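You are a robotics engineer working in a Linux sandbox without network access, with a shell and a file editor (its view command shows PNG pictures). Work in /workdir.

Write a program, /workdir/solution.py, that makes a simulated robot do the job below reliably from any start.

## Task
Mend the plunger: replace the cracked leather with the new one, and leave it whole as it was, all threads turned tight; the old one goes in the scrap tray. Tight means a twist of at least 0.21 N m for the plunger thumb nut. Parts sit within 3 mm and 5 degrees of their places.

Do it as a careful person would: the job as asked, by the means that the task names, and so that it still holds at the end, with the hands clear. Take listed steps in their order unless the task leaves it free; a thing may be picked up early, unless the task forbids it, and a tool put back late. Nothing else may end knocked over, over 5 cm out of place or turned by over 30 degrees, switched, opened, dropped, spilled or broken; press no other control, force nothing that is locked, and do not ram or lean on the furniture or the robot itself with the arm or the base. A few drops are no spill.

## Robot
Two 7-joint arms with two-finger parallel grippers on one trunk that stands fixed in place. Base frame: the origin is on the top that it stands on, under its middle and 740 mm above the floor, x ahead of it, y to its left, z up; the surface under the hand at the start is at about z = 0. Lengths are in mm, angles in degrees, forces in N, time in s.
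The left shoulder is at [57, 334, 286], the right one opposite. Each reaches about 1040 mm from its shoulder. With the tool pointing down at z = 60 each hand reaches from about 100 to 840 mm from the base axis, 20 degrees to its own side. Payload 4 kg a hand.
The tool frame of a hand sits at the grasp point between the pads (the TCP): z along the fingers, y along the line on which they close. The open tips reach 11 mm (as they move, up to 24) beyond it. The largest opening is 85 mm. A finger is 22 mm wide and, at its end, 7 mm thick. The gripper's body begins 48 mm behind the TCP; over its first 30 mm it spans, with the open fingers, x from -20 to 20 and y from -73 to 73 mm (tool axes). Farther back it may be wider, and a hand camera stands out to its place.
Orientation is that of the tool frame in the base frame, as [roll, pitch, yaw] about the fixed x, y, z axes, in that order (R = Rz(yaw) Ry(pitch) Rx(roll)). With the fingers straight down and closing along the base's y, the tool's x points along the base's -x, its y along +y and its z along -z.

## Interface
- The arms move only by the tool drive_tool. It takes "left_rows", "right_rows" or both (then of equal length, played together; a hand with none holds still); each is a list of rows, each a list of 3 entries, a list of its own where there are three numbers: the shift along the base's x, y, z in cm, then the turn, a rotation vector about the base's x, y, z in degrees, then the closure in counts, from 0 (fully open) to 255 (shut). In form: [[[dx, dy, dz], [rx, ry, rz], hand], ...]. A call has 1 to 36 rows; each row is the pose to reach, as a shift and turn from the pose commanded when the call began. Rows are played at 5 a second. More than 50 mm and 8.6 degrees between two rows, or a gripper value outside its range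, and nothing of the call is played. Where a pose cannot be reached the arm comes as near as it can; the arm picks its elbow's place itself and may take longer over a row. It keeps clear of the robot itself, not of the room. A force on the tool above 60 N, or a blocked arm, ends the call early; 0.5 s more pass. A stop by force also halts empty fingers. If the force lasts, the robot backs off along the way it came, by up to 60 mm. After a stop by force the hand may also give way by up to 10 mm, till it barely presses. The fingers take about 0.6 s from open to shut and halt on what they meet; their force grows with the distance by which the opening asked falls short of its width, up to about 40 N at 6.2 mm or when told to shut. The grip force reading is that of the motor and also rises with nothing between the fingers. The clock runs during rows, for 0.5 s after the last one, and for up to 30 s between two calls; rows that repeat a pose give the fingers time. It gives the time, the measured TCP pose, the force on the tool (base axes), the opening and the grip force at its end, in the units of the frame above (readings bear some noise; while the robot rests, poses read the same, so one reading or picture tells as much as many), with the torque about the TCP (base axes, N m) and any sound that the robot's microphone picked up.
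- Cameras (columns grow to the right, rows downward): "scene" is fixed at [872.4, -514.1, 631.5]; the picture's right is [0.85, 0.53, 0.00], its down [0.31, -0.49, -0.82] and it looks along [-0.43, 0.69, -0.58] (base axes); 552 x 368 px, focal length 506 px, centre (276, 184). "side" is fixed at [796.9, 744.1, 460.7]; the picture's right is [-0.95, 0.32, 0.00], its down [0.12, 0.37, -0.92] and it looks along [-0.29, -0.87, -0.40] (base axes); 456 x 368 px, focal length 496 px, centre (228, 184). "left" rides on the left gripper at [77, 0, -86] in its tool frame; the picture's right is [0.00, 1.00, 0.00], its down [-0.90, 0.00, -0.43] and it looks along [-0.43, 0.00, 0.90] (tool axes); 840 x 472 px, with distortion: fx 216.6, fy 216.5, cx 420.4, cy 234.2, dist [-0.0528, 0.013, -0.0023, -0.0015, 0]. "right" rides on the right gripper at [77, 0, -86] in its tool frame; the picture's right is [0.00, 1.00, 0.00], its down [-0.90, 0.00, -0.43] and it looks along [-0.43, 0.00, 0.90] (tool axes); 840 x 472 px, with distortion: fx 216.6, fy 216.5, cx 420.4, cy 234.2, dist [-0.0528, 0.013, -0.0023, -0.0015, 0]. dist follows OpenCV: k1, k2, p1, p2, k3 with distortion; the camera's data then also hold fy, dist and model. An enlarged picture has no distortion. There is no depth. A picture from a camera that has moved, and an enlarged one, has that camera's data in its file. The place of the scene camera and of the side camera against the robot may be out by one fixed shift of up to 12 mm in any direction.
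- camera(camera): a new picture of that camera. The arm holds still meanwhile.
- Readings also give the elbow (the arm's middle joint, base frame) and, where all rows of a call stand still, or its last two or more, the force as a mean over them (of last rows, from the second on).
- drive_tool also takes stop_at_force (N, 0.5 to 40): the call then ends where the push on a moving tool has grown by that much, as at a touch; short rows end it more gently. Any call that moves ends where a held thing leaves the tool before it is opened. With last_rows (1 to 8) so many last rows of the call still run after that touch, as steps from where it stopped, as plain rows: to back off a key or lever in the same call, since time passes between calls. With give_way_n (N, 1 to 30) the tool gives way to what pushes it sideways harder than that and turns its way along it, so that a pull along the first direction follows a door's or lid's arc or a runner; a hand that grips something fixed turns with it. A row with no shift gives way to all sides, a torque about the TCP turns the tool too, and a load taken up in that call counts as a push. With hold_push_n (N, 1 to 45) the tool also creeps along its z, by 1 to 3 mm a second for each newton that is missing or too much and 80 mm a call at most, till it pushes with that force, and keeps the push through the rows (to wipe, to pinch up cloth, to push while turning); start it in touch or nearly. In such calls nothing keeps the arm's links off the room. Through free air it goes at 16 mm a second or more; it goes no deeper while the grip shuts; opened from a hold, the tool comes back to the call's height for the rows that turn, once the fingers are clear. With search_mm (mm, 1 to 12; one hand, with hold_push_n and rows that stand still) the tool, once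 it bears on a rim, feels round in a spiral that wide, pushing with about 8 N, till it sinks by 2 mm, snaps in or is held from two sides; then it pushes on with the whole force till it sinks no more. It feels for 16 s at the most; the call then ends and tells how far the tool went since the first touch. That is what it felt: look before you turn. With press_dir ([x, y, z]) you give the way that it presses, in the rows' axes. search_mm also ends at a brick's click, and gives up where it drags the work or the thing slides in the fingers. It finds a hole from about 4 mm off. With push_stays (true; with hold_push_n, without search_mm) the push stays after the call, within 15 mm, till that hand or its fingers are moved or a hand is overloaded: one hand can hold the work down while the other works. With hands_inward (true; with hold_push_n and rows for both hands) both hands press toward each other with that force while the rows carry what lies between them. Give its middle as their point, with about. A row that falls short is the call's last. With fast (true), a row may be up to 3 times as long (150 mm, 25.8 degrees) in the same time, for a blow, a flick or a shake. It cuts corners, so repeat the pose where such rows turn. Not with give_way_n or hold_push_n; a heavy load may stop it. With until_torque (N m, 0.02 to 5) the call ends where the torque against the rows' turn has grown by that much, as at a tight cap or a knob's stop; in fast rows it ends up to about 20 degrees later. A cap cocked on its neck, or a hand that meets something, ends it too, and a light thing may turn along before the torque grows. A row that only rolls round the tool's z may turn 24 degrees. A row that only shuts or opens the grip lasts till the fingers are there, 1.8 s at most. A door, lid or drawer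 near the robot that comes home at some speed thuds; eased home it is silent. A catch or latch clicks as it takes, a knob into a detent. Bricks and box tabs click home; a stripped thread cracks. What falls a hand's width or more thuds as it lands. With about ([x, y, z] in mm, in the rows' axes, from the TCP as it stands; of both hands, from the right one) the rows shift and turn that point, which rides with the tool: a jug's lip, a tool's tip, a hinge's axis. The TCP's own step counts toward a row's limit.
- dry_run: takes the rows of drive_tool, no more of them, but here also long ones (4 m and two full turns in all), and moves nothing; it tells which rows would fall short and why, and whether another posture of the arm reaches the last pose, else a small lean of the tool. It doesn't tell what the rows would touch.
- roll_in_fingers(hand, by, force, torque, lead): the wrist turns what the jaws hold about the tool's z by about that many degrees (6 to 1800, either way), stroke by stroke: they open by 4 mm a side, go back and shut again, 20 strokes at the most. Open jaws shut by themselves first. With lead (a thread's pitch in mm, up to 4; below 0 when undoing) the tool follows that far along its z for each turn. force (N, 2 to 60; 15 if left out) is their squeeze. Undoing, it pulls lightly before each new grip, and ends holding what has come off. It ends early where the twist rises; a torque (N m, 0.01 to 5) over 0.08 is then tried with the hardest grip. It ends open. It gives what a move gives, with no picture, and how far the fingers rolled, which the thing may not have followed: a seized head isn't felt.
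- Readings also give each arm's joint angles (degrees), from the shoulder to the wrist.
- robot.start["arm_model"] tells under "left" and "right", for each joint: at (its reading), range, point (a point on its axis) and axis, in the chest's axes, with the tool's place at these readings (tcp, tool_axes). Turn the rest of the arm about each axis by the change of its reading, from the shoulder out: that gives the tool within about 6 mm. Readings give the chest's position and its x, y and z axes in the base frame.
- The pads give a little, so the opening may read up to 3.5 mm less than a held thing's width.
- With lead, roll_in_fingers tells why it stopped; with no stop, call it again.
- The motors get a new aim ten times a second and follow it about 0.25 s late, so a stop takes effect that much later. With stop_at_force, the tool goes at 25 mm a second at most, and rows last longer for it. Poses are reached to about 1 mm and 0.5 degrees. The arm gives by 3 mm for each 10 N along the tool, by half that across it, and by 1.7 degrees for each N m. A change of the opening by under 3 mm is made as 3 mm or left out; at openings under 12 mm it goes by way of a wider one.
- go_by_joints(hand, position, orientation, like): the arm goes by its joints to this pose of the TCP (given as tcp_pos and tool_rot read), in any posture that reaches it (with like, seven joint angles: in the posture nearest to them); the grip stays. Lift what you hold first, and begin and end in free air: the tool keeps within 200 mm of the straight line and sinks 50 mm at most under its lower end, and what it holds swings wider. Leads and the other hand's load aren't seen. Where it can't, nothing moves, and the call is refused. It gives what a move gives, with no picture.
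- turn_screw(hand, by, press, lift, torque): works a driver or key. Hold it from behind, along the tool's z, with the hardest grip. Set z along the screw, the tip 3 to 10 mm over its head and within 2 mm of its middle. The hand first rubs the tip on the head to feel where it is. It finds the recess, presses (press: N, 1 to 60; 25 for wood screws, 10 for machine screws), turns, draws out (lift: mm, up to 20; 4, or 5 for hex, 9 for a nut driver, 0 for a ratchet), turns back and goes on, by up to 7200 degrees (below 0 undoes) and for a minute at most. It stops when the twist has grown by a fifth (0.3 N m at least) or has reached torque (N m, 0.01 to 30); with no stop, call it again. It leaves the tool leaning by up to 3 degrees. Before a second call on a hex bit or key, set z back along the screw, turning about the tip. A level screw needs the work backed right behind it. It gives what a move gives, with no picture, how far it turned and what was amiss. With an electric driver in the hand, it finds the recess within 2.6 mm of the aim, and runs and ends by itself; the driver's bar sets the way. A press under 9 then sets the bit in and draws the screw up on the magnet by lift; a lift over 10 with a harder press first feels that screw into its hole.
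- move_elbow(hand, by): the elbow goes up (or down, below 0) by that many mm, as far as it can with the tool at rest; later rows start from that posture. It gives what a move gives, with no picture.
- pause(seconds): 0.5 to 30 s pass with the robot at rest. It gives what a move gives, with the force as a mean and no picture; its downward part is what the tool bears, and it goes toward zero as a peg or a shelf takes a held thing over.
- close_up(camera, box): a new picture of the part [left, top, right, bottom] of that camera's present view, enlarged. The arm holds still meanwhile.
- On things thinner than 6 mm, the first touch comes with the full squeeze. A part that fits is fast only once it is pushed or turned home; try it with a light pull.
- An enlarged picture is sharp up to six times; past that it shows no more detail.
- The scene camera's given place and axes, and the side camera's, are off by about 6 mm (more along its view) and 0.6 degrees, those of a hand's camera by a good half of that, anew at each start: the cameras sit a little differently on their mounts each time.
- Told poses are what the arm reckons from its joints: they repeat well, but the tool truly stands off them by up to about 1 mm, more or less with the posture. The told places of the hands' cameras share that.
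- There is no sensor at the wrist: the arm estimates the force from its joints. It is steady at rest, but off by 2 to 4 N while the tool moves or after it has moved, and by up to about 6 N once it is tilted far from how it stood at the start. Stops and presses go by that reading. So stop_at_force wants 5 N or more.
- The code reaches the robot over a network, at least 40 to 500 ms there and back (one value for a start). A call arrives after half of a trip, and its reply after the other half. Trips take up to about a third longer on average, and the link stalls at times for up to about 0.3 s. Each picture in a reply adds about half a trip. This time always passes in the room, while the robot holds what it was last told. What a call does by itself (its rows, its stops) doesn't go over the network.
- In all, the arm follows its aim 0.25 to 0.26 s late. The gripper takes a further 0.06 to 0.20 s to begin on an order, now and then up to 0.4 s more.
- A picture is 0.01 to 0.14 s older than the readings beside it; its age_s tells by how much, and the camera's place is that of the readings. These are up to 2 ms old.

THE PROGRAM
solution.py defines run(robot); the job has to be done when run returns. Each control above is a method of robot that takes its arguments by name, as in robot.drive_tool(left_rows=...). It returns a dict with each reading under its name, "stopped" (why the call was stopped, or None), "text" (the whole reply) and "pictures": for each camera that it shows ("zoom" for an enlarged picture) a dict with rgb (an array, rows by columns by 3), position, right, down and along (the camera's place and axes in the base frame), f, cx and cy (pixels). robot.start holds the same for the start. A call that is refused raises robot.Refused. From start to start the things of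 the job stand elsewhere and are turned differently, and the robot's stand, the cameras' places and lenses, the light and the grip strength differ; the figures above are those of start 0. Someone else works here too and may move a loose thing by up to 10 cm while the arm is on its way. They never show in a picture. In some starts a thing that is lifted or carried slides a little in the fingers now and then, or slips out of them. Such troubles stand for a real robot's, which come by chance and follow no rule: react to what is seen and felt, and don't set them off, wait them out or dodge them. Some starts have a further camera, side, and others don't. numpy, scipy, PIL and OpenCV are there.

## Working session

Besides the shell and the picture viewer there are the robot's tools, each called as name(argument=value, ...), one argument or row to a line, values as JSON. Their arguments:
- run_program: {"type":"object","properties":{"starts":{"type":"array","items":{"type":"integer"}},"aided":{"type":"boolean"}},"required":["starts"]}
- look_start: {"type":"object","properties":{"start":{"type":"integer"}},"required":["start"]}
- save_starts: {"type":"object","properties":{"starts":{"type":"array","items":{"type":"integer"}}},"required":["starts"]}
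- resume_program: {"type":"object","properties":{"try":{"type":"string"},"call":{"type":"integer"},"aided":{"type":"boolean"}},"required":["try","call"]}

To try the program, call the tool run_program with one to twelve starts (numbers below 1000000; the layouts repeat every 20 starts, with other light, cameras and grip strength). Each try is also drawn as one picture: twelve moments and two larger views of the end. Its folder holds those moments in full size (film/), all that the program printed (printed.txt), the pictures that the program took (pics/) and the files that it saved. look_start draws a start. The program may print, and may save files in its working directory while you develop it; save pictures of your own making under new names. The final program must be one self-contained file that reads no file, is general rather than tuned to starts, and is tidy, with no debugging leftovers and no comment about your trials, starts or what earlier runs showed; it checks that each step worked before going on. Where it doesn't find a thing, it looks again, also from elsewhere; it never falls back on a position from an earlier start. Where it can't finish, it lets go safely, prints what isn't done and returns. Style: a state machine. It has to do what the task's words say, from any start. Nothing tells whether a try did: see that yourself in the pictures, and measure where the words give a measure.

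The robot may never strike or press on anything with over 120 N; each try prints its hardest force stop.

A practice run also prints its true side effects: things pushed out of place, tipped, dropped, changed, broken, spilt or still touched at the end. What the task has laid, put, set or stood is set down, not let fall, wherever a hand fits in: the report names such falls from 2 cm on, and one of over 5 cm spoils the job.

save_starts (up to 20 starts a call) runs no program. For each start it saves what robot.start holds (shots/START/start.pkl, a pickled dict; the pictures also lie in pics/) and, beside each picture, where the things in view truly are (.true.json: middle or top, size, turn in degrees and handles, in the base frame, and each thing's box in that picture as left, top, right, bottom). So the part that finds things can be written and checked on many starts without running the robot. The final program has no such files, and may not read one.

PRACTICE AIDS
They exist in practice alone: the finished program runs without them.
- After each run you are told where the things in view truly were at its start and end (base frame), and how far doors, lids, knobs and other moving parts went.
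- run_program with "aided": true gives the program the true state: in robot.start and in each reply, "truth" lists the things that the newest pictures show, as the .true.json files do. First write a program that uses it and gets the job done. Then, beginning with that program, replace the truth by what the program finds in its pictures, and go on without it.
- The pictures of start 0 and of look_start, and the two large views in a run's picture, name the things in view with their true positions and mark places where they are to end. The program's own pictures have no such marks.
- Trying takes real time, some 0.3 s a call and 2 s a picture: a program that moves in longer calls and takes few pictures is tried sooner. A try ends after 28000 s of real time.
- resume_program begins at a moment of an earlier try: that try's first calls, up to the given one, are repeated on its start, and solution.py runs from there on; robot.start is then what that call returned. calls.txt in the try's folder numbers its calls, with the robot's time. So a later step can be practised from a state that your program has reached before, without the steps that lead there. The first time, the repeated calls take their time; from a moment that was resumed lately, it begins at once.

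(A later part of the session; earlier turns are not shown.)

```bash
cd /workdir; sed -n 900,1456p sol.py
```

```text
            raise Setback('the nut has not taken its thread', self.fit)
        self.stack, self.held = self.stack + (NUT,), None
        return self.screw_down

    def tighten(self):
        """Takes up a nut that stands on its thread already."""
        self.take_hold_of_nut()
        return self.screw_down

    def screw_down(self):
        """Runs the nut down its thread, then turns it on in short strokes till two of them meet ample twist."""
        arm, stopped = self.main, ''
        for _ in range(9):
            if self.centre_on_nut() < 2 and 'twist' in stopped:
                break
            stopped = arm.roll(1800, force=20, torque=0.3)
        else:
            raise Setback('the nut does not run down its thread')
        twists = [0., 0.]
        for count in range(12):
            self.stroke(44 - 7.4 * count, -7.4)
            loaded = arm.read('ft_torque')[2]
            arm.grip(NUT.width + 9)
            twists = sorted(twists + [loaded - arm.read('ft_torque')[2]])
            if twists[-2] >= TWIST_WANTED:
                break
        if twists[-2] < TWIST_NEEDED + 0.03:
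            raise Setback(f'the nut took a twist of only {twists[-2]:.2f} N m')
        self.tight = True
        arm.grip(NUT.width + 20)
        self.rise()
        return self.next_step()

    def inspect(self):
        """Sees that the plunger is whole and the cracked leather in the tray, and takes the hands away."""
        self.check_stack()
        self.check_scrap()
        for arm in self.arms:
            arm.stand_by()
        print('The plunger is mended: new leather in, nut tight, cracked leather in the scrap tray.')

    def recover(self):
        """Frees the hands and finds out where things stand."""
        if self.stud is None:
            return self.survey
        arm = self.main
        self.withdraw_helper()
        if not self.astray():
            self.last_seen = arm.pose()[0]
        if self.held is None or not arm.holds(self.held):
            self.held = None
            arm.grip(max(arm.read('opening') + 10, 40))
        self.rise()
        if arm.cramped:
            arm.stand_by()
        self.read_stack()
        return self.next_step()

    def give_up(self):
        """Lets go as safely as it can and tells what is left undone."""
        steps = [self.withdraw_helper, self.rise]
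        if self.held is not None:
            steps.append(self.park)
        elif self.main.read('grip_force') > 6:
            steps.insert(1, lambda: self.main.grip(self.main.read('opening') + 12))
        for step in steps + [arm.stand_by for arm in self.arms]:
            try:
                step()
            except Setback as setback:
                print(f'While letting go: {setback}')
        undone = [f'the {part.name} is not fitted' for index, part in enumerate(MENDED)
                  if self.stack[:index + 1] != MENDED[:index + 1]]
        undone += ['the nut is not tight'] * (not self.tight)
        undone += ['the cracked leather is not in the scrap tray'] * (not self.scrapped)
        print('Not done: ' + ('; '.join(undone) or 'the last inspection') + '.')

    # ---- handling

    def flying_height(self, axes):
        """The TCP's height at which the fingers and their load clear everything."""
        points = hand_points(0)
        if self.held is not None:
            points = np.vstack([points, self.hold.foot + self.held.shape.points @ self.hold.axes.T])
        return FLYING - (points @ axes.T)[:, 2].min()

    def rise(self):
        position, axes = self.main.aim
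        height = self.flying_height(axes)
        if position[2] < height - 1:
            self.main.move(self.main.within_reach(at_height(position, height), axes, -6), pace=20)

    def travel(self, position, axes, opening=None):
        """Goes to a pose, over the top of everything unless it is close by."""
        arm = self.main
        here, here_axes = arm.aim
        pace = 35 if self.held is None else 25
        if distance(here[:2], position[:2]) > 12 or np.linalg.norm(turn_vector(axes @ here_axes.T)) > 12:
            self.rise()
            if opening is not None:
                arm.set_opening(opening)
            arm.move(at_height(position, max(position[2], self.flying_height(axes))), axes, pace)
        elif opening is not None:
            arm.set_opening(opening)
        if distance(arm.aim[0], position) > 1 or opening is not None:
            arm.move(position, axes, pace)

    def close_on(self, part, position, axes):
        """Feels its way down round the part and grips it."""
        arm = self.main
        way = unit(position - arm.aim[0])
        arm.settle(position - 30 * way, axes)
        if arm.move(position, axes, pace=4, stop_at_force=8) and distance(arm.pose()[0], position) > 2.5:
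            arm.barred.append((position, axes))
            raise Setback(f'the fingers met something on their way to the {part.name}')
        arm.grip(part.shut)
        if not arm.holds(part):
            raise Setback(f'the fingers missed the {part.name}')

    def taken(self, part, hold):
        self.held, self.grasp, self.hold = part, hold, hold
        self.stack = tuple(other for other in self.stack if other is not part)
        self.places.pop(part, None)
        self.check_hold()

    def set_down(self, spot, heading, opening):
        """Lowers the held part till it stands on the spot, and lets go."""
        arm, part = self.main, self.held
        self.travel(*resting_pose(part, self.hold, spot + 35 * UP, heading))
        self.check_hold()
        position, axes = resting_pose(part, self.hold, spot, heading)
        touched = (arm.move(position + 8 * UP, axes, pace=5, stop_at_force=10)
                   or arm.move(position - 12 * UP, axes, pace=2, stop_at_force=6))
        if not touched or arm.pose()[0][2] > position[2] + 5:
            raise Setback(f'the {part.name} did not come to stand where it should')
        self.held, self.places[part] = None, Place(spot)
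        arm.grip(opening)
        arm.move(arm.aim[0] + 35 * UP, pace=12)

    def aim_at_stud(self, heading):
        """Sights the stud's tip just past the held part, so that both are seen alike, and brings the part over it."""
        arm = self.main
        position, axes = tool_pose(self.hold, Place(at_height(self.stud, FLYING)), heading)
        self.travel(position - (self.held.shape.radius + 8) * direction(heading), axes)
        fit = arm.view(self.stud + 34 * UP, 24).find(STUD_TIP, [Place(self.stud)], 3, 1, (2, 2, 0, 0, 0, 0), count=2)
        if fit.edges < 0.5:
            raise Setback('the stud is not where it was seen')
        self.move_stud(fit.foot)
        for _ in range(3):
            hold = self.hold
            arm.settle(*tool_pose(hold, Place(self.stud + (STUD_TOP + 6) * UP), heading))
            self.check_hold()
            if distance(self.hold.foot, hold.foot) < 0.6:
                break

    def lower_over_stud(self, position, axes):
        """Lowers the held part to the pose, feeling round for the way in if it lands on the stud's top; gives the
        distance that is left."""
        arm, part = self.main, self.held
        arm.move(position - 4 * UP, axes, pace=1.5 if part is NUT else 3, stop_at_force=6 if part is NUT else 8)
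        if placed(self.hold, *arm.pose()).foot[2] > FLANGE + STUD_TOP - (0.7 if part is NUT else 4):
            arm.feel_round()
        if part is not NUT and arm.pose()[0][2] > position[2] + 1.5:
            arm.move(at_height(arm.aim[0], position[2] - 4), pace=3, stop_at_force=14)
        return arm.pose()[0][2] - position[2]

    def withdraw_helper(self):
        helper = self.helper
        position, axes = helper.aim
        if position[2] < FLYING + 10:
            helper.grip(75)
            helper.move(position - 80 * axes[:, 2], pace=15)
        if distance(helper.aim[0], helper.home) > 15:
            helper.move(at_height(helper.aim[0] - 20 * axes[:, 2], LEAFLET_TOP + 60))
            helper.move(helper.home, tool_axes(helper.bearing(helper.home)))

    def take_hold_of_nut(self):
        """Brings the open fingers round the nut on the stud."""
        arm = self.main
        self.check_stack()
        arm.grip(NUT.width + 21)
        fit = arm.view(self.stud + 38 * UP, 40).find(
            NUT.shape, [Place(self.stud + (NUT.seat + lift) * UP) for lift in (0, 5, 10)], 3, 1, (1, 1, 4, 0, 0, 0))
        position, axes = tool_pose(upright_hold(NUT), Place(at_height(self.stud, fit.foot[2])), arm.bearing(self.stud))
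        if arm.move(position, axes, pace=4, stop_at_force=8):
            raise Setback('the fingers met something on their way to the nut')
        arm.settle(position, axes)

    def nut_in_fingers(self):
        """The place of the nut on the stud, seen between the fingers."""
        position, axes = self.main.pose()
        expected = at_height(self.stud, (position + axes @ upright_hold(NUT).foot)[2])
        fit = self.main.view(expected + 9 * UP, 28).find(
            NUT.shape, [Place(expected + lift * UP) for lift in (-4, 0, 4)], 3, 1, (1, 1, 4, 0, 0, 0))
        if not sure(fit, 0.35):
            raise Setback('the nut is not between the fingers')
        return fit

    def centre_on_nut(self):
        """Sets the open hand square round the nut; gives the nut's height above its seat."""
        arm, seen = self.main, self.nut_in_fingers().foot
        if distance(seen[:2], self.stud[:2]) > 1.3:
            self.move_stud(seen)
        foot = at_height(self.stud, seen[2])
        arm.settle(*tool_pose(upright_hold(NUT), Place(foot), heading_and_tilt(arm.aim[1])[0]))
        return foot[2] - FLANGE - NUT.seat

    def stroke(self, swing, by, **options):
        """Grips the nut with the hand swung from its middle heading, and turns it along its thread."""
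        arm = self.main
        axes = tool_axes(arm.bearing(self.stud) + swing)
        if np.linalg.norm(turn_vector(axes @ arm.aim[1].T)) > 5:
            arm.move(axes=axes)
            self.centre_on_nut()
        arm.grip(NUT.shut)
        if not arm.holds(NUT):
            raise Setback('the fingers missed the nut')
        arm.move(arm.aim[0] + by / 360 * PITCH * UP, turn(by * UP) @ arm.aim[1], **options)

    def draw_off_nut(self):
        """Pulls lightly at the nut, and lifts it off if it follows; else lets go of it."""
        arm = self.main
        position = arm.pose()[0]
        arm.move(position + 3.5 * UP, pace=1.2)
        if arm.pose()[0][2] > position[2] + 2 and not arm.move(position + 12 * UP, pace=1.5, stop_at_force=7):
            return True
        arm.move(position, pace=2)
        arm.grip(NUT.width + self.PLAY)
        return False

    def held_well(self):
        """Whether the held part can be put in its place as it is held; for the nut, its axis must be the tool's."""
        if self.held is NUT:
            return abs(self.hold.foot[0]) < 2 and abs(lean_of(self.hold)) < 3
        return not fallen(self.hold)

    # ---- planning

    def lies_over(self, thing, points):
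        place = self.places[thing]
        return thing.shape.radii((points - place.foot) @ place.axes) < thing.shape.rim

    def ground(self, points):
        """The height of what lies under the points."""
        levels = {TRAY: self.places[TRAY].foot[2] + TRAY_FLOOR, BLOCK: BOARD_TOP + BLOCK_TOP, BOARD: BOARD_TOP}
        return np.select([self.lies_over(thing, points) for thing in levels], list(levels.values()), 0.)

    def clearance(self, points, besides=None):
        """How far the points keep from the things on the table."""
        gaps = []
        for thing, place in self.places.items():
            local = (points - place.foot) @ place.axes
            if thing in (BOARD, besides):
                continue
            if thing is LEAFLET:
                behind = (place.foot - points) @ unit(at_height(place.axes[:, 2], 0)) - 126
                gaps.append(np.max([np.abs(local[..., 0]) - LEAFLET.shape.core[0], local[..., 2], behind,
                                    points[..., 2] - LEAFLET_TOP], 0) - 12)
            elif thing is TRAY:
                wall = np.abs(TRAY.shape.radii(local) - TRAY.shape.rim + 1.5) - 1.5
                gaps.append(np.maximum(wall, TRAY.shape.gap(place, points)))
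            elif thing is BLOCK:
                set_screw = np.max(np.abs(local - 14 * UP) - [74, 8, 8], -1)
                stack = np.maximum(np.hypot(local[..., 0], local[..., 1]) - NEW.shape.radius,
                                   np.abs(points[..., 2] - FLANGE - 17) - 26)
                gaps += [BLOCK.shape.gap(place, points), set_screw, stack]
            else:
                gaps.append(thing.shape.gap(place, points))
        return np.min(gaps, 0)

    def choose_heading(self, pose_at, opening, besides=None, headings=None):
        """The cost and heading of the best among the poses that pose_at gives for headings."""
        arm, hand = self.main, hand_points(opening)
        bearing, present = arm.bearing(pose_at(0)[0]), heading_and_tilt(arm.aim[1])[0]
        options = []
        for heading in np.round(bearing, -1) + np.arange(-110, 111, 10) if headings is None else headings:
            position, axes = pose_at(heading)
            gap = self.clearance(position + hand @ axes.T, besides).min()
            poses = [(at_height(position, height), axes) for height in (position[2], FLYING + 35)]
            stretch, bend = (max(measure(*pose) for pose in poses) for measure in (arm.stretch, arm.wrist_bend))
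            failures = sum(distance(position[:2], barred[:2]) < 60 and np.allclose(axes, barred_axes, atol=0.2)
                           for barred, barred_axes in arm.barred)
            cost = (np.interp(gap, [-100, 0, 15], [1500, 15, 0]) + 80 * abs(axes[2, 1]) + 100 * failures
                    + np.interp(abs((heading - bearing + 180) % 360 - 180), [0, 110, 150, 180], [0, 3.3, 10, 50])
                    + 0.02 * abs(arm.swing(heading - present, position))
                    + np.interp(stretch - arm.REACH, [-500, -420, -60, 0, 200], [100, 0, 0, 4, 3000])
                    + 15 * max(bend - 114, 0))
            options.append((cost, heading))
        return min(options)

    def choose_grasp(self, part, place, goal=None):
        """The hold and heading with which to take the part, so that it can also be stood on the goal."""
        tilt, towards = angle_between(place.axes[:, 2], UP), heading_of(place.axes[:, 2])
        if tilt < 40:
            grasps = [(upright_hold(part, lean), None, 0.6 * abs(lean)) for lean in (0, -15, -25, 15)]
        else:
            ways = [(180, None)] if tilt > 170 else [(tilt, [towards]), (-tilt, [towards + 180])]
            grasps = [(waist_hold(part, lean, way), headings, 0.4 * tilt_left(lean - way))
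                      for way, headings in ways for lean in (30, 15, 0, -25, -50)]
        options = []
        for hold, headings, drawback in grasps:
            cost, heading = self.choose_heading(partial(tool_pose, hold, place), held_width(part, hold) + self.PLAY,
                                                BLOCK if part in self.stack else part, headings)
            if goal is not None:
                cost += self.choose_heading(partial(resting_pose, part, hold, goal), part.width + 10, part)[0]
            options.append((cost + drawback, hold, heading))
        return min(options, key=lambda option: option[0])[1:]

    def free_spot(self):
        """A spot on the board, not far from the hand, with room all round for the held part and the hand; and the
        hand's heading there."""
        arm, part, board = self.main, self.held, self.places[BOARD]
        half = BOARD.shape.core - part.shape.radius - 20
        grid = np.stack(np.meshgrid(*(np.linspace(-size, size, int(size / 10)) for size in half), [BOARD_TOP]), -1)
        spots = board.foot + grid.reshape(-1, 3) @ board.axes.T
        room = self.clearance(spots) - part.shape.radius
        stretch = np.linalg.norm(spots + (FLYING + 26 + arm.WRIST) * UP - arm.shoulder, axis=1)
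        drawbacks = (np.maximum(45 - room, 0) + np.maximum(stretch - arm.REACH + 15, 0)
                     + 0.08 * np.linalg.norm((spots - arm.aim[0])[:, :2], axis=1))
        best = np.inf, None, None
        for index in np.argsort(drawbacks):
            if drawbacks[index] < best[0]:
                cost, heading = self.choose_heading(partial(resting_pose, part, self.hold, spots[index]),
                                                    held_width(part, self.hold) + self.PLAY)
                best = min(best, (cost + drawbacks[index], index, heading))
        return spots[best[1]], best[2]

    # ---- looking

    def see_hold(self, part, hold, lifted):
        """How the part sits in the fingers. While it stands its height is known; once lifted it can only slide down."""
        arm = self.main
        position, axes = arm.pose()
        expected = placed(hold, position, axes)
        view = arm.view(part.shape.middle(expected), part.shape.radius + 14)
        shape = part.shape
        if part in (OLD, NEW):
            shape = shape.squashed(min(1, (arm.read('opening') + 0.7) / (2 * shape.radius)))
        if lifted:
            doubt, shifts = (0.4, 0.4, 5), np.outer([3, 0, -3, -6, -9, -12], UP)
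        else:
            doubt, shifts = (3, 3, 0.4), np.outer([-4, 0, 4], axes[:, 0])
        fit = max((view.refine(shape, Place(expected.foot + shift, expected.axes), (*doubt, 6, 6, 0), 2.5)
                   for shift in shifts), key=merit)
        tilt = turn_vector(fit.axes @ expected.axes.T) @ axes[:, 1]
        tilted = turn(tilt * (abs(tilt) > 3) * axes[:, 1]) @ expected.axes
        foot = shape.middle(fit) - tilted[:, 2] * shape.height / 2
        fit = view.refine(shape, Place(foot, tilted), (*doubt, 0, 0, 0), 1.5)
        if fit.edges < 0.3:
            raise Setback(f'the {part.name} cannot be made out in the fingers')
        if lifted and abs(tilt) <= 3 and distance(fit.foot, expected.foot) < 1.5:
            return hold._replace(edges=fit.edges)
        return Place((fit.foot - position) @ axes, axes.T @ fit.axes, fit.edges)

    def check_hold(self):
        """Sees that the part is still in the fingers, and how it sits there."""
        if not self.main.holds(self.held):
            raise Setback(f'the {self.held.name} has slipped out of the fingers')
        self.hold = self.see_hold(self.held, self.grasp, lifted=True)

    def lies_flat(self, leather):
        """Whether the leather has gone over the boss and lies on the flange."""
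        view = self.main.view(self.stud + 8 * UP, leather.shape.radius + 14)
        fit = view.find(leather.shape, [Place(self.stud + UP)], 8, 1, (3, 3, 3, 6, 6, 0))
        return angle_between(fit.axes[:, 2], UP) < 3 and distance(fit.foot, self.stud) < 3

    def move_stud(self, foot):
        self.stud = at_height(foot, FLANGE)
        self.places[BLOCK] = self.places[BLOCK]._replace(foot=at_height(foot, BOARD_TOP))

    def read_stack(self):
        """Looks which parts the plunger bears; if it has been moved, looks for it first."""
        arm = self.main
        stacks = {stack[:count] for stack in (AS_FOUND, MENDED) for count in range(4)}
        stacks = [stack for stack in stacks if not set(stack) & {self.held, *self.places}]
        for swing, search in ((0, False), (60, False), (0, True), (-60, True)):
            if search:
                self.places[BLOCK] = self.search(BLOCK)
                self.move_stud(self.places[BLOCK].foot)
            heading = arm.bearing(self.stud) + swing
            axes, aside = tool_axes(heading), 0 if self.held is None else self.ASIDE
            self.travel(at_height(self.stud - aside * direction(heading), self.flying_height(axes) + 4), axes)
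            view = arm.view(self.stud + 20 * UP, 48)
            fits = [(view.find(plunger_shape(stack, lift), [Place(self.stud)], 30 if search else 12, 1.2,
                               (5, 5, 0.3, 0, 0, 0), count=2), stack)
                    for stack in stacks for lift in (np.arange(0, 11, 1.5) if NUT in stack else [0])]
            fit, stack = max(fits, key=lambda entry: merit(entry[0]))
            if sure(fit):
                self.stack = stack
                self.move_stud(fit.foot)
                return
        raise Setback('the plunger cannot be made out')

    def check_stack(self):
        expected = self.stack
        self.read_stack()
        if self.stack != expected:
            self.last_seen = self.stud
            raise Setback('the plunger bears ' + (', '.join(part.name for part in self.stack) or 'nothing'))

    def locate_tray(self, hold):
        """Looks into the tray till it is seen where it was believed to be; gives the middle of its floor, and the
        heading at which a leather with that hold goes in."""
        arm = self.main
        for _ in range(5):
            tray = self.places[TRAY]
            heading = self.choose_heading(partial(resting_pose, OLD, hold, tray.foot + TRAY_FLOOR * UP),
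                                          OLD.width + 10, OLD)[1]
            position, axes = resting_pose(OLD, hold, at_height(tray.foot, FLYING), heading)
            self.travel(position - (self.ASIDE + 15) * direction(heading), axes)
            places = lying_places(TRAY, tray.foot, BOARD_TOP) + lying_places(TRAY, tray.foot, 0)
            fit = arm.view(tray.foot + 15 * UP, 95).find(TRAY.shape, places, 30, 3, (10, 10, 0.5, 0, 0, 8), count=6)
            self.places[TRAY] = fit if sure(fit) else self.search(TRAY)
            if sure(fit) and distance(fit.foot[:2], tray.foot[:2]) < 2:
                return fit.foot + TRAY_FLOOR * UP, heading
        raise Setback('the tray does not keep still')

    def check_scrap(self):
        """Sees that the cracked leather lies in the tray."""
        hold = self.choose_grasp(OLD, Place(self.places[TRAY].foot + TRAY_FLOOR * UP))[0]
        floor = self.locate_tray(hold)[0]
        fit = self.main.view(floor + 8 * UP, 65).find(OLD.shape, lying_places(OLD, floor, floor[2]), 28, 1.5,
                                                      (9, 9, 4, 10, 10, 10))
        self.scrapped = sure(fit, 0.35)
        if not self.scrapped:
            raise Setback('the cracked leather is not in the tray')
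        self.places[OLD] = fit

    def see_loose(self, part, believed):
        """The place of a loose part that lies, any way up, near where it is believed to be."""
        middle = part.shape.middle(believed)
        view = self.main.view(middle, part.shape.radius + 28)
        places = [believed] + lying_places(part, middle, max(self.ground(middle), BOARD_TOP / 2))
        find = partial(view.find, part.shape, radius=28, step=1.5, doubt=(9, 9, 5, 10, 10, 10))
        fit = find(places, count=8)
        if not sure(fit, 0.65):
            fit = max([fit] + [find([place], count=2) for place in places], key=merit)
        flat = [axes for axes in (LEVEL, DOWN) if angle_between(fit.axes[:, 2], axes[:, 2]) < 4]
        fit, turning = (fit._replace(axes=flat[0]), 0) if flat else (fit, 3)
        sunk, sight = self.ground(part.shape.middle(fit)) - lowest(part, fit), fit.foot - view.eye
        if abs(sunk) > 5.5:
            return view.refine(part.shape, fit, (3, 3, 3, turning, turning, turning), 1)
        standing = Place(fit.foot + sight * sunk / sight[2], fit.axes)
        return view.refine(part.shape, standing, (3, 3, 0.3, turning, turning, turning), 1)

    def locate(self, part):
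        """Hovers over a loose part till two looks agree; gives its place and the hold and heading to take it with."""
        believed, mistaken = self.places.get(part), []
        for _ in range(8):
            if believed is None:
                believed = self.seek(part, mistaken)
            hold, heading = self.choose_grasp(part, believed)
            position, axes = tool_pose(hold, believed, heading)
            self.travel(position - self.HOVER * axes[:, 2], axes, held_width(part, hold) + self.PLAY)
            fit = self.see_loose(part, believed)
            if not sure(fit, 0.42 if part is NUT else 0.5):
                if self.places.pop(part, None):
                    self.last_seen = believed.foot
                else:
                    mistaken.append(believed.foot)
                believed = None
                continue
            self.places[part] = fit
            if (believed.edges and distance(part.shape.middle(fit), part.shape.middle(believed)) < 1.5
                    and angle_between(fit.axes[:, 2], believed.axes[:, 2]) < 4):
                return fit, hold, heading
            believed = fit
        raise Setback(f'the {part.name} cannot be made out')

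    def look_down_on(self, point, height):
        """A wide view of the table round the point."""
        arm = self.main
        heading = arm.bearing(point)
        axes = tool_axes(heading)
        self.travel(arm.within_reach(at_height(point - arm.camera_place[0] * direction(heading), height), axes), axes)
        return arm.view(at_height(point, BOARD_TOP), 0.65 * height)

    def fixed_views(self):
        if self.held is None:
            self.main.stand_by()
        for name in self.fixed_cameras:
            yield View(self.link.call('camera', camera=name)['pictures'][name])

    def overviews(self):
        """Views of the table, first by the fixed cameras, then from the hand."""
        yield from self.fixed_views()
        board = self.places.get(BOARD, Place(np.array([550., 0., 0.]), turn(90 * UP)))
        for along in (0, -190, 190):
            yield self.look_down_on(board.foot + along * board.axes[:, 0], 300 if BOARD in self.places else 380)

    def find_leaflet(self, view):
        """The best fit of the leaflet's face, which leans back from one of the board's long sides."""
        board, fits = self.places[BOARD], []
        for heading in heading_of(board.axes[:, 0]) + np.array([0, 180]):
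            middle = at_height(board.foot + 250 * direction(heading + 90), LEAFLET_TOP / 2)
            places = [Place(middle, turn((heading + swing) * UP) @ turn([LEAFLET_SLOPE, 0, 0]))
                      for swing in range(-20, 21, 4)]
            fits.append(view.find(LEAFLET.shape, places, 170, 10, (30, 30, 3, 0, 0, 5)))
        return max(fits, key=merit)

    def could_stand(self, thing, view, points):
        """Whether a thing could stand at the points: near the board, and a leather on bare ground."""
        board = self.places[BOARD]
        near = BOARD.shape.radii((points - board.foot) @ board.axes) < 120
        if thing is not NEW:
            return near
        ring = np.array([(NEW.shape.radius + 14) * direction(heading) - 8 * UP for heading in range(0, 360, 45)])
        return near & (self.clearance(points) > 10) & (view.likeness(GROUND, points[:, None] + ring) > 0.55)

    def search(self, thing):
        """The rough place of a thing that stands upright on or about the board."""
        for view in self.overviews():
            if thing is BOARD:
                fit = view.find(thing.shape, lying_places(thing, [550, 0], 0), 400, 12, (30, 30, 0, 0, 0, 5))
            else:
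                places = lying_places(thing, self.places[BOARD].foot, BOARD_TOP)
                places, step, doubt = (places[:1], 2.5, (3, 8, 8, 8)) if thing is NEW else (places, 5, (0, 0, 0, 8))
                fit = view.find(thing.shape, places, 400, step, (10, 10, *doubt), count=6,
                                allowed=partial(self.could_stand, thing, view))
            if sure(fit):
                return Place(fit.foot, LEVEL if thing is NEW else fit.axes)
        raise Setback(f'the {thing.name} is nowhere to be seen')

    def odd_spots(self, part, view, mistaken):
        """The spots, not yet mistaken, where a view shows something of the part's colour and outline, with scores."""
        board = self.places[BOARD]
        ticks = [np.arange(-size, size, 4.) for size in BOARD.shape.core + 220]
        spots = board.foot + np.stack(np.meshgrid(*ticks, [0.]), -1).reshape(-1, 3) @ board.axes.T
        spots[:, 2] = self.ground(spots)
        odd = view.oddness(spots + 12 * UP, part.shape.radius, part.shape.swatches[0][2], GROUND)
        found = []
        for index in np.argsort(-odd)[:1500]:
            spot = spots[index]
            if len(found) == 4 or any(distance(spot, other) < 24 for other in mistaken + [at for _, at in found]):
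                continue
            if self.clearance(spot + 12 * UP + np.outer(np.arange(0, 300, 6), unit(view.eye - spot)), part).min() > 2:
                fit = view.find(part.shape, lying_places(part, spot, spot[2]), 14, 2, (8, 8, 3, 8, 8, 8), count=3)
                found.append((odd[index] * fit.edges, spot))
        return found

    def seek(self, part, mistaken):
        """The rough place of a part that has gone astray, looked for first where it was last seen."""
        board, found = self.places[BOARD], []
        stations = [board.foot + board.axes @ [along, 0, 0] for along in (0, -230, 230)]
        stations.sort(key=partial(distance, self.last_seen))
        for station, height in zip([self.last_seen] + stations, (240, 300, 300, 300)):
            found += self.odd_spots(part, self.look_down_on(station, height), mistaken)
            found.sort(key=lambda entry: -entry[0])
            if found and found[0][0] > 0.36:
                break
        if not found or found[0][0] < 0.1:
            raise Setback(f'the {part.name} is nowhere to be seen')
        return Place(found[0][1])


def run(robot):
    Job(robot).run()
```

```bash
cd /workdir; cat mk.py; echo ------; cat dev.py; echo ------; cat x3.py; echo ------; cat lg.sh
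```

```text
import sys, base64
s=open('sol.py').read(); d=open('dev.py').read()
args=dict(a.split('=') for a in sys.argv[1:])
if 'state' in args: d=d.replace("_RESUME = None","_RESUME = %r"%base64.b64encode(open(args['state'],'rb').read()).decode())
if 'first' in args: d=d.replace("_FIRST = None","_FIRST = %r"%args['first'])
if 'limit' in args: d=d.replace("_LIMIT = 1300","_LIMIT = "+args['limit'])
if 'extra' in args: d+='\n'+open(args['extra']).read()
open('solution.py','w').write(s+d)
compile(s+d,'x','exec')
------


# ======================= development hooks (not part of the final program)
import pickle as _pk, functools as _ft, traceback as _tb
_D = dict(truth={}, n=0, last=None, job=None)
_TN = {'thumb nut': 'plunger thumb nut', 'spreader': 'iron spreader', 'new leather': 'new leather', 'cracked leather': 'cracked leather', 'scrap tray': 'scrap tray'}
_log = open('log.txt', 'w')
def L(*a):
    print('%6.1f' % _D['job'].link.readings['time_s'] if _D['job'] else '', *a, file=_log); _log.flush()
def _r(a, n=1): return np.round(np.asarray(a, float), n).tolist()
_call = Link.call
def _call2(self, control, **a):
    try:
        rep = _call(self, control, **a)
    except Setback as e:
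        L('  REFUSED', control, e); raise
    _D['n'] += 1
    if rep['time_s'] - _D.setdefault('t0', rep['time_s']) > _LIMIT: raise _TimeUp()
    for t in rep.get('truth') or []: _D['truth'][t['name']] = t
    extra = [s for s in rep['text'].split('\n') if s and not s.startswith(('left_', 'right_', 'chest', 'time', 'stop', 'truth', 'right joints', 'left joints', 'right mean', 'left mean', 'picture', '{', '['))]
    if control in ('drive_tool', 'roll_in_fingers', 'go_by_joints'):
        h = a.get('hand') or ('left' if 'left_rows' in a else 'right')
        L('    #%d %s %s' % (_D['n'], control[:4], h[0]), rep[h + '_tcp_pos'], _r(rep[h + '_tool_rot'], 0), 'F', rep[h + '_contact_force'], 'Tz', rep[h + '_ft_torque'][2], 'o', rep[h + '_opening'], 'g', rep[h + '_grip_force'],
          'j', [int(x) for x in rep[h + '_joint angles']], (rep['stopped'] or '')[:150], [e[:110] for e in extra] or '')
    return rep
Link.call = _call2
_vi = View.__init__
def _vi2(self, picture, eye=None):
    _vi(self, picture, eye); self.n = _D['vn'] = _D['n']
    j = _D['job']
    _pk.dump(dict(pic={k: v for k, v in picture.items() if k != 'rgb'}, jpg=cv2.imencode('.png', picture['rgb'][:, :, ::-1])[1], eye=self.eye, truth=_D['truth'], state=_D.get('state'),
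                  last={k: v for k, v in j.link.readings.items() if k not in ('pictures', 'text', 'arm_model')}), open('v%03d.pkl' % self.n, 'wb'))
View.__init__ = _vi2
_find = View.find
def _find2(self, shape, places, *a, **k):
    f = _find(self, shape, places, *a, **k)
    th = [t for t in (NUT, SPREADER, NEW, OLD, TRAY, BOARD, BLOCK, LEAFLET) if t.shape is shape]
    if _D.get('quiet'): return f
    if th:
        t = _D['truth'].get(_TN.get(th[0].name)); mid = shape.middle(f)
        L('  v%03d find' % self.n, th[0].name, _r(f.foot), 'axis', _r(f.axes[:, 2], 2), 'e%.2f c%.2f' % (f.edges, f.colour), 'err', t and _r(mid - t['centre']), t and t.get('tilt'))
    else:
        _D.setdefault('stk', []).append('%d:%.2f/%.2f' % (len(shape.sections) - 1, f.edges, f.colour))
    return f
View.find = _find2
_ALL = {t.name: t for t in (NUT, SPREADER, NEW, OLD, TRAY, BOARD, BLOCK, LEAFLET)}
def _pack(v):
    if isinstance(v, Thing): return ('T', v.name)
    if isinstance(v, Place): return ('P', tuple(v))
    if isinstance(v, Arm): return ('A', v.name)
    if isinstance(v, dict): return ('D', [(_pack(a), _pack(b)) for a, b in v.items()])
    if isinstance(v, (tuple, list, set)): return ('L', type(v).__name__, [_pack(a) for a in v])
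    return ('V', v)
def _unpack(v, job):
    k = v[0]
    if k == 'T': return _ALL[v[1]]
    if k == 'P': return Place(*v[1])
    if k == 'A': return [a for a in job.arms if a.name == v[1]][0]
    if k == 'D': return {_unpack(a, job): _unpack(b, job) for a, b in v[1]}
    if k == 'L': return {'tuple': tuple, 'list': list, 'set': set}[v[1]](_unpack(a, job) for a in v[2])
    return v[1]
def _save(job, name):
    st = {k: _pack(v) for k, v in vars(job).items() if k not in ('link', 'arms', 'fixed_cameras', 'survey')}
    arms = {a.name: dict(closure=a.closure, aim=a.aim, camera_place=a.camera_place, barred=a.barred, cramped=a.cramped) for a in job.arms}
    _pk.dump(dict(job=st, arms=arms, state=name, n=_D['n'], cams=list(job.fixed_cameras)), open('s%03d.pkl' % _D['n'], 'wb'))
class _TimeUp(Exception): pass
_LIMIT = 1300
_RESUME = None
_FIRST = None
def _wrap(name, after=None):
    f = getattr(Job, name)
    @_ft.wraps(f)
    def g(self, *a, **k):
        if after is None: _save(self, name)
        if after is None: _D['state'] = name; L('STATE', name, 'call', _D['n'], [p.name for p in self.stack], self.held and self.held.name)
        _D['stk'] = []
        try:
            r = f(self, *a, **k)
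        except Setback as e:
            L('  SETBACK', name, e, {n: (t.get('centre'), t.get('tilt')) for n, t in _D['truth'].items() if n in _TN.values()} if after is None else '', _D['stk']); raise
        if after: after(self, r)
        return r
    setattr(Job, name, g)
for _n in 'survey gauge unscrew pull_spreader lift_leather fetch park scrap fit start_thread tighten screw_down inspect recover give_up turn_over'.split():
    if hasattr(Job, _n): _wrap(_n)
_wrap('read_stack', lambda s, r: L('  stack', [p.name for p in s.stack], _r(s.stud), sorted(_D['stk'], key=lambda x: -float(x[2:6]) * (1 + float(x[7:])))[:6], 'cam', _r(s.main.camera_place)))
_wrap('aim_at_stud', lambda s, r: L('  aim', _r(s.stud), _D['stk']))
_wrap('lower_over_stud', lambda s, r: L('  short', round(r, 1)))
_os = Job.odd_spots
def _os2(self, part, view, mistaken):
    _D['quiet'] = True; f = _os(self, part, view, mistaken); _D['quiet'] = False; t = _D['truth'].get(_TN[part.name])
    L('  v%03d odd' % view.n, part.name, [(round(float(a), 2), _r(b, 0)) for a, b in f], 'true', t and t['centre'], t and t.get('tilt'))
    return f
Job.odd_spots = _os2
_sh = Job.see_hold
def _sh2(self, part, hold, lifted):
    h = _sh(self, part, hold, lifted); t = _D['truth'].get(_TN[part.name]); p, a = self.main.pose()
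    L('  v%03d hold' % _D['vn'], part.name, 'lifted' if lifted else 'standing', _r(h.foot), 'lean %.1f' % lean_of(h), 'moved', _r(h.foot - hold.foot), 'e%.2f' % h.edges, 'err', t and _r((part.shape.middle(placed(h, p, a)) - t['centre']) @ a), t and t.get('tilt'))
    return h
Job.see_hold = _sh2
_sl = Job.see_loose
def _sl2(self, part, believed):
    _D['quiet'] = True; f = _sl(self, part, believed); _D['quiet'] = False; t = _D['truth'].get(_TN[part.name])
    L('  v%03d loose' % _D['vn'], part.name, _r(f.foot), 'tilt %.0f' % angle_between(f.axes[:, 2], UP), 'e%.2f c%.2f' % (f.edges, f.colour), 'err', t and _r(part.shape.middle(f) - t['centre']), t and t.get('tilt'))
    return f
Job.see_loose = _sl2
def run(robot):
    if _RESUME:
        import base64
        sv = _pk.loads(base64.b64decode(_RESUME)); _D['n'] = sv['n']; robot.start['pictures'] = robot.start.get('pictures') or {}
        class _J: link = None
        _D['job'] = None
    job = Job(robot); _D['job'] = job
    if _RESUME:
        for k, v in sv['job'].items(): setattr(job, k, _unpack(v, job))
        for a in job.arms: vars(a).update(sv['arms'][a.name])
        job.fixed_cameras = sv['cams']
        first = getattr(job, _FIRST or sv['state']); _sv = job.survey
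        def survey():
            job.survey = _sv; return first
        job.survey = survey
    try:
        job.run()
    except _TimeUp:
        L('TIME UP'); print('TIME UP')
    except Exception:
        L(_tb.format_exc()); raise
    L('END', {n: (t.get('centre'), t.get('tilt'), t.get('yaw')) for n, t in _D['truth'].items()})
------
_BOARDS = {0: [522, 61], 1: [526, 68], 2: [474, 12], 3: [517, 1], 4: [437, 27], 5: [518, -4], 6: [501, 20], 7: [514, 57], 8: [516, -12], 9: [529, 69], 10: [459, 5], 11: [528, 54], 12: [522, 5], 13: [528, 75], 14: [640, -166], 15: [481, 42], 16: [670, -161], 17: [517, 27], 18: [548, 88], 19: [465, -66]}
def _layout(job):
    c = np.array([t for t in job.link.robot.start['truth'] if t['name'] == 'plunger work board'][0]['centre'][:2])
    return min(_BOARDS, key=lambda k: distance(np.array(_BOARDS[k]), c))
_plan = {}
def _dropper(name):
    f = getattr(Job, name)
    @_ft.wraps(f)
    def g(self):
        if not _plan:
            k = _layout(self); _plan['rng'] = np.random.default_rng(int(abs(self.link.robot.start['left_tcp_pos'][0]) * 10) + k + _SEED)
            _plan['left'] = dict(_WHICH[k % len(_WHICH)])
        key = self.held and (self.held.name[:3], name)
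        if _plan['left'].get(key) and not fallen(self.hold):
            _plan['left'][key] -= 1; rng = _plan['rng']; arm = self.main
            here = placed(self.hold, *arm.aim).foot
            goal = self.stud if name == 'fit' else self.places[TRAY].foot if name == 'scrap' else self.free_spot()[0]
            spot = here + rng.uniform(0.15, 0.85) * (goal - here)
            position, axes = tool_pose(self.hold, Place(at_height(spot, FLYING)), heading_and_tilt(arm.aim[1])[0])
            self.travel(position, axes)
            L('DROP', self.held.name, 'at', _r(spot - self.stud))
            arm.grip(arm.read('opening') + 8); arm.grip(0)
            raise Setback('dropped on purpose')
        return f(self)
    setattr(Job, name, g)
_SEED = 0
_WHICH = [{('thu', 'park'): 1, ('new', 'fit'): 1}, {('thu', 'fit'): 1, ('cra', 'scrap'): 1}, {('spr', 'park'): 1, ('thu', 'fit'): 1}]
_dropper('park'); _dropper('fit'); _dropper('scrap')
_ov = Job.overviews
def _ov2(self):
    if _layout(self) in (0, 10, 13) and self.stud is None:
        f = self.fixed_cameras; self.fixed_cameras = []
        g = _ov(self); first = next(g); self.fixed_cameras = f
        yield first; yield from g
    else: yield from _ov(self)
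Job.overviews = _ov2
------
#!/bin/bash
# lg.sh run start pattern nth after
f=runs/$1_start$2/log.txt
n=$(grep -n -E "$3" $f | sed -n "${4:-1}p" | cut -d: -f1)
sed -n "$((n-${6:-0})),$((n+${5:-30}))p" $f | sed -e 's/the commanded pose now.*//' -e 's/; the commanded pose is now.*//' -e 's/stopped in row/row/' -e 's/the force on the tool changed by as much as was asked/TOUCH/' -e 's/\.0\([],]\)/\1/g' -e 's/, /,/g' | cut -c1-${W:-260}
```

```bash
cd /workdir; ls -d runs/023*142*; grep -n -E "STATE|SETBACK|loose|stack|odd" runs/023_start142/log.txt | cut -c1-230 | sed -n 1,70p
```

```text
runs/023_start142
1:   0.0 STATE survey call 0 ['cracked leather', 'spreader', 'thumb nut'] None
14:  18.8 STATE gauge call 10 ['cracked leather', 'spreader', 'thumb nut'] None
24:  47.4 STATE unscrew call 23 ['cracked leather', 'spreader', 'thumb nut'] None
26:  48.9   stack ['cracked leather', 'spreader', 'thumb nut'] [446.5, -23.5, 58.0] ['3:0.71/0.97', '3:0.67/0.97', '3:0.65/0.97', '3:0.62/0.97', '3:0.60/0.93', '3:0.59/0.93'] cam [78.7, -0.9, -87.2]
54: 279.4 STATE park call 52 ['cracked leather', 'spreader'] thumb nut
63: 291.8 STATE pull_spreader call 60 ['cracked leather', 'spreader'] None
66: 294.9   stack ['cracked leather', 'spreader'] [446.7, -23.8, 58.0] ['2:0.79/0.98', '1:0.57/0.64', '0:0.23/0.43'] cam [78.7, -0.9, -87.2]
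90: 340.7 STATE recover call 85 ['cracked leather'] spreader
93: 346.8   stack ['cracked leather'] [446.4, -23.6, 58.0] ['1:0.76/0.98', '2:0.61/0.85', '0:0.62/0.43'] cam [78.7, -0.9, -87.2]
94: 346.8 STATE fetch call 88 ['cracked leather'] None
96: 349.0   v090 odd spreader [(0.28, [415.0, -98.0, 9.0]), (0.14, [442.0, -53.0, 37.0]), (0.13, [419.0, -78.0, 37.0]), (0.13, [474.0, -44.0, 37.0])] true [412.0, -97.0, 24.0] 111
98: 351.8   v092 odd spreader [(0.49, [415.0, -90.0, 9.0]), (0.32, [327.0, -224.0, 0.0]), (0.18, [431.0, -81.0, 37.0]), (0.13, [478.0, -28.0, 37.0])] true [412.0, -97.0, 24.0] 111
101: 356.5   v095 loose spreader [401.9, -102.2, 30.0] tilt 112 e0.54 c0.42 err [0.3, 0.9, 1.2] 111
104: 362.4   v098 odd spreader [(0.15, [442.0, -53.0, 37.0]), (0.14, [415.0, -78.0, 37.0]), (0.12, [474.0, -48.0, 37.0]), (0.14, [452.0, 31.0, 37.0])] true [412.0, -97.0, 24.0] 111
106: 365.2   v100 odd spreader [(0.29, [323.0, -224.0, 0.0]), (0.2, [415.0, -78.0, 37.0]), (0.07, [456.0, 35.0, 37.0]), (0.13, [481.0, -16.0, 37.0])] true [412.0, -97.0, 24.0] 111
108: 368.8   v102 odd spreader [(0.29, [247.0, -374.0, 0.0]), (0.22, [202.0, -211.0, 0.0]), (0.27, [450.0, -53.0, 37.0]), (0.13, [481.0, -4.0, 37.0])] true [412.0, -97.0, 24.0] 111
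110: 373.6   v104 odd spreader [(0.25, [385.0, -18.0, 9.0]), (0.21, [469.0, -4.0, 37.0]), (0.15, [488.0, 36.0, 9.0]), (0.22, [436.0, 47.0, 9.0])] true [412.0, -97.0, 24.0] 111
113: 380.9   v107 loose spreader [222.6, -401.6, 27.4] tilt 113 e0.11 c0.21 err [-188.1, -292.7, -1.6] 111
116: 387.9   v110 odd spreader [(0.15, [442.0, -53.0, 37.0]), (0.12, [415.0, -78.0, 37.0]), (0.12, [474.0, -48.0, 37.0]), (0.14, [452.0, 31.0, 37.0])] true [412.0, -97.0, 24.0] 111
118: 391.0   v112 odd spreader [(0.33, [323.0, -224.0, 0.0]), (0.18, [431.0, -81.0, 37.0]), (0.14, [478.0, -28.0, 37.0]), (0.07, [456.0, 35.0, 37.0])] true [412.0, -97.0, 24.0] 111
120: 394.9   v114 odd spreader [(0.2, [202.0, -207.0, 0.0]), (0.2, [450.0, -53.0, 37.0]), (0.14, [481.0, -4.0, 37.0]), (0.14, [478.0, -36.0, 37.0])] true [412.0, -97.0, 24.0] 111
122: 400.1   v116 odd spreader [(0.26, [382.0, -22.0, 9.0]), (0.19, [478.0, -20.0, 37.0]), (0.23, [436.0, 43.0, 9.0]), (0.12, [488.0, 32.0, 9.0])] true [412.0, -97.0, 24.0] 111
125: 406.6   v119 loose spreader [355.6, -205.5, 21.2] tilt 112 e0.17 c0.23 err [-68.4, -109.7, -7.7] 111
128: 413.0   v122 odd spreader [(0.15, [442.0, -53.0, 37.0]), (0.14, [415.0, -78.0, 37.0]), (0.15, [452.0, 31.0, 37.0]), (0.12, [474.0, -48.0, 37.0])] true [412.0, -97.0, 24.0] 111
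130: 416.3   v124 odd spreader [(0.19, [415.0, -78.0, 37.0]), (0.15, [478.0, -28.0, 37.0]), (0.06, [387.0, 230.0, 9.0]), (0.09, [411.0, 242.0, 0.0])] true [412.0, -97.0, 24.0] 111
132: 420.1   v126 odd spreader [(0.24, [450.0, -53.0, 37.0]), (0.21, [202.0, -207.0, 0.0]), (0.21, [418.0, -26.0, 37.0]), (0.16, [447.0, -89.0, 9.0])] true [412.0, -97.0, 24.0] 111
134: 424.9   v128 odd spreader [(0.25, [385.0, -14.0, 9.0]), (0.18, [469.0, -4.0, 37.0]), (0.22, [436.0, 47.0, 9.0]), (0.15, [488.0, 32.0, 9.0])] true [412.0, -97.0, 24.0] 111
137: 429.9   v131 loose spreader [397.4, -21.8, 24.9] tilt 112 e0.61 c0.92 err [-2.8, 72.7, -3.9] 111
141: 436.5   v135 loose spreader [410.8, -42.3, 45.0] tilt 24 e0.31 c0.60 err [-6.5, 55.2, 32.9] 111
144: 443.0   v138 odd spreader [(0.15, [415.0, -78.0, 37.0]), (0.13, [453.0, 11.0, 37.0]), (0.15, [422.0, -37.0, 37.0]), (0.15, [425.0, -1.0, 37.0])] true [412.0, -97.0, 24.0] 111
146: 445.9   v140 odd spreader [(0.3, [344.0, -256.0, 0.0]), (0.25, [423.0, -77.0, 37.0]), (0.23, [425.0, 3.0, 37.0]), (0.14, [461.0, 4.0, 37.0])] true [412.0, -97.0, 24.0] 111
148: 449.1   v142 odd spreader [(0.3, [255.0, -406.0, 0.0]), (0.15, [454.0, -53.0, 37.0]), (0.12, [481.0, -4.0, 37.0]), (0.12, [479.0, -72.0, 37.0])] true [412.0, -97.0, 24.0] 111
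150: 453.9   v144 odd spreader [(0.22, [453.0, 7.0, 37.0]), (0.18, [421.0, -9.0, 37.0]), (0.16, [477.0, -16.0, 37.0]), (0.23, [436.0, 47.0, 9.0])] true [412.0, -97.0, 24.0] 111
153: 460.1   v147 loose spreader [315.8, -225.1, 21.3] tilt 112 e0.11 c0.66 err [-91.9, -139.5, -7.5] 111
156: 465.5   v150 odd spreader [(0.15, [419.0, -78.0, 37.0]), (0.15, [425.0, -1.0, 37.0]), (0.15, [422.0, -37.0, 37.0]), (0.13, [457.0, 11.0, 37.0])] true [412.0, -97.0, 24.0] 111
158: 468.3   v152 odd spreader [(0.27, [423.0, -77.0, 37.0]), (0.2, [425.0, 3.0, 37.0]), (0.13, [461.0, 4.0, 37.0]), (0.07, [456.0, 35.0, 37.0])] true [412.0, -97.0, 24.0] 111
160: 471.7   v154 odd spreader [(0.16, [450.0, -53.0, 37.0]), (0.19, [202.0, -207.0, 0.0]), (0.12, [479.0, -72.0, 37.0]), (0.1, [481.0, -4.0, 37.0])] true [412.0, -97.0, 24.0] 111
162: 476.3   v156 odd spreader [(0.25, [385.0, -18.0, 9.0]), (0.24, [457.0, 3.0, 37.0]), (0.19, [432.0, 47.0, 9.0]), (0.15, [473.0, -16.0, 37.0])] true [412.0, -97.0, 24.0] 111
165: 481.5   v159 loose spreader [406.7, -46.4, 58.1] tilt 114 e0.50 c1.00 err [6.4, 48.2, 28.9] 111
168: 486.5   v162 odd spreader [(0.13, [457.0, 11.0, 37.0]), (0.15, [422.0, -37.0, 37.0]), (0.14, [425.0, -1.0, 37.0]), (0.07, [448.0, 35.0, 37.0])] true [412.0, -97.0, 24.0] 111
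170: 489.2   v164 odd spreader [(0.16, [461.0, 4.0, 37.0]), (0.18, [425.0, 3.0, 37.0]), (0.06, [387.0, 230.0, 9.0]), (0.07, [456.0, 35.0, 37.0])] true [412.0, -97.0, 24.0] 111
172: 492.6   v166 odd spreader [(0.2, [202.0, -203.0, 0.0]), (0.24, [450.0, -53.0, 37.0]), (0.11, [481.0, -4.0, 37.0]), (0.17, [413.0, -18.0, 37.0])] true [412.0, -97.0, 24.0] 111
174: 497.2   v168 odd spreader [(0.28, [386.0, -22.0, 9.0]), (0.27, [453.0, 7.0, 37.0]), (0.17, [488.0, 36.0, 9.0]), (0.17, [436.0, 47.0, 9.0])] true [412.0, -97.0, 24.0] 111
177: 502.2   v171 loose spreader [368.4, -33.1, 30.2] tilt 112 e0.39 c0.93 err [-31.8, 61.4, 1.3] 111
178: 502.2   SETBACK fetch the spreader cannot be made out {'new leather': ([512.0, -166.0, 18.0], 0), 'iron spreader': ([412.0, -97.0, 24.0], 111), 'plunger thumb nut': ([558.0, -13.0, 16.0], 0), 'cracked leather': ([444.0, -17.0
179: 502.2 STATE recover call 171 ['cracked leather'] None
183: 509.3   stack [] [446.7, -23.7, 58.0] ['0:0.54/0.56', '1:0.39/0.94', '2:0.38/0.69'] cam [78.7, -0.9, -87.2]
184: 509.3 STATE fetch call 175 [] None
186: 511.5   v177 odd cracked leather [(0.36, [407.0, -86.0, 9.0]), (0.17, [415.0, -78.0, 37.0]), (0.21, [417.0, -18.0, 37.0]), (0.09, [412.0, -110.0, 9.0])] true [444.0, -17.0, 69.0] 8
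188: 514.5   v179 odd cracked leather [(0.24, [419.0, -90.0, 9.0]), (0.3, [335.0, -236.0, 0.0]), (0.15, [425.0, 3.0, 37.0]), (0.16, [478.0, -20.0, 37.0])] true [444.0, -17.0, 69.0] 8
190: 518.1   v181 odd cracked leather [(0.33, [415.0, -86.0, 9.0]), (0.28, [255.0, -386.0, 0.0]), (0.26, [202.0, -195.0, 0.0]), (0.18, [450.0, -53.0, 37.0])] true [444.0, -17.0, 69.0] 8
192: 522.9   v183 odd cracked leather [(0.4, [469.0, -4.0, 37.0]), (0.27, [413.0, -6.0, 37.0]), (0.18, [449.0, 11.0, 37.0]), (0.11, [484.0, 28.0, 37.0])] true [444.0, -17.0, 69.0] 8
195: 528.0   v186 loose cracked leather [486.8, 5.4, 63.0] tilt 90 e0.47 c1.00 err [51.0, 21.0, -6.0] 8
198: 534.3   v189 odd cracked leather [(0.36, [407.0, -86.0, 9.0]), (0.14, [415.0, -78.0, 37.0]), (0.28, [417.0, -18.0, 37.0]), (0.08, [412.0, -110.0, 9.0])] true [444.0, -17.0, 69.0] 8
200: 537.2   v191 odd cracked leather [(0.24, [419.0, -90.0, 9.0]), (0.27, [348.0, -271.0, 0.0]), (0.12, [423.0, -77.0, 37.0]), (0.14, [425.0, 3.0, 37.0])] true [444.0, -17.0, 69.0] 8
202: 540.7   v193 odd cracked leather [(0.35, [415.0, -86.0, 9.0]), (0.25, [260.0, -422.0, 0.0]), (0.21, [450.0, -53.0, 37.0]), (0.16, [443.0, -89.0, 9.0])] true [444.0, -17.0, 69.0] 8
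204: 545.7   v195 odd cracked leather [(0.2, [445.0, 7.0, 37.0]), (0.2, [417.0, -14.0, 37.0]), (0.11, [484.0, 28.0, 37.0]), (0.14, [482.0, -32.0, 37.0])] true [444.0, -17.0, 69.0] 8
207: 551.1   v198 loose cracked leather [421.6, -66.0, 36.7] tilt 90 e0.28 c0.98 err [-15.4, -53.8, -32.3] 8
210: 557.0   v201 odd cracked leather [(0.13, [415.0, -78.0, 37.0]), (0.12, [438.0, -53.0, 37.0]), (0.24, [414.0, -22.0, 37.0]), (0.08, [412.0, -110.0, 9.0])] true [444.0, -17.0, 69.0] 8
212: 559.9   v203 odd cracked leather [(0.22, [356.0, -263.0, 0.0]), (0.19, [425.0, 3.0, 37.0]), (0.11, [415.0, -78.0, 37.0]), (0.2, [474.0, -40.0, 37.0])] true [444.0, -17.0, 69.0] 8
214: 563.6   v205 odd cracked leather [(0.23, [252.0, -422.0, 0.0]), (0.2, [450.0, -53.0, 37.0]), (0.15, [424.0, -105.0, 9.0]), (0.13, [443.0, -89.0, 9.0])] true [444.0, -17.0, 69.0] 8
216: 568.5   v207 odd cracked leather [(0.18, [437.0, 3.0, 37.0]), (0.11, [484.0, 28.0, 37.0]), (0.13, [482.0, -28.0, 37.0]), (0.11, [448.0, 43.0, 9.0])] true [444.0, -17.0, 69.0] 8
219: 573.5   v210 loose cracked leather [436.3, -19.0, 42.1] tilt 15 e0.41 c0.89 err [-9.0, -0.3, -18.8] 8
222: 578.9   v213 odd cracked leather [(0.11, [415.0, -78.0, 37.0]), (0.09, [412.0, -110.0, 9.0]), (0.09, [426.0, -45.0, 37.0]), (0.21, [429.0, 7.0, 37.0])] true [444.0, -17.0, 69.0] 8
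224: 581.8   v215 odd cracked leather [(0.25, [348.0, -267.0, 0.0]), (0.17, [425.0, 3.0, 37.0]), (0.16, [474.0, -40.0, 37.0]), (0.12, [423.0, -77.0, 37.0])] true [444.0, -17.0, 69.0] 8
226: 585.4   v217 odd cracked leather [(0.2, [264.0, -422.0, 0.0]), (0.18, [450.0, -53.0, 37.0]), (0.12, [443.0, -89.0, 9.0]), (0.24, [474.0, -32.0, 37.0])] true [444.0, -17.0, 69.0] 8
228: 590.4   v219 odd cracked leather [(0.17, [437.0, 3.0, 37.0]), (0.12, [484.0, 28.0, 37.0]), (0.15, [448.0, 43.0, 9.0]), (0.24, [482.0, -32.0, 37.0])] true [444.0, -17.0, 69.0] 8
231: 596.6   v222 loose cracked leather [336.3, -289.2, 25.7] tilt 89 e0.16 c0.67 err [-102.4, -278.7, -43.2] 8
234: 603.1   v225 odd cracked leather [(0.19, [415.0, -78.0, 37.0]), (0.08, [412.0, -110.0, 9.0]), (0.09, [430.0, -49.0, 37.0]), (0.22, [429.0, 7.0, 37.0])] true [444.0, -17.0, 69.0] 8
236: 606.2   v227 odd cracked leather [(0.18, [425.0, 3.0, 37.0]), (0.12, [415.0, -78.0, 37.0]), (0.25, [474.0, -40.0, 37.0]), (0.11, [412.0, -110.0, 9.0])] true [444.0, -17.0, 69.0] 8
```

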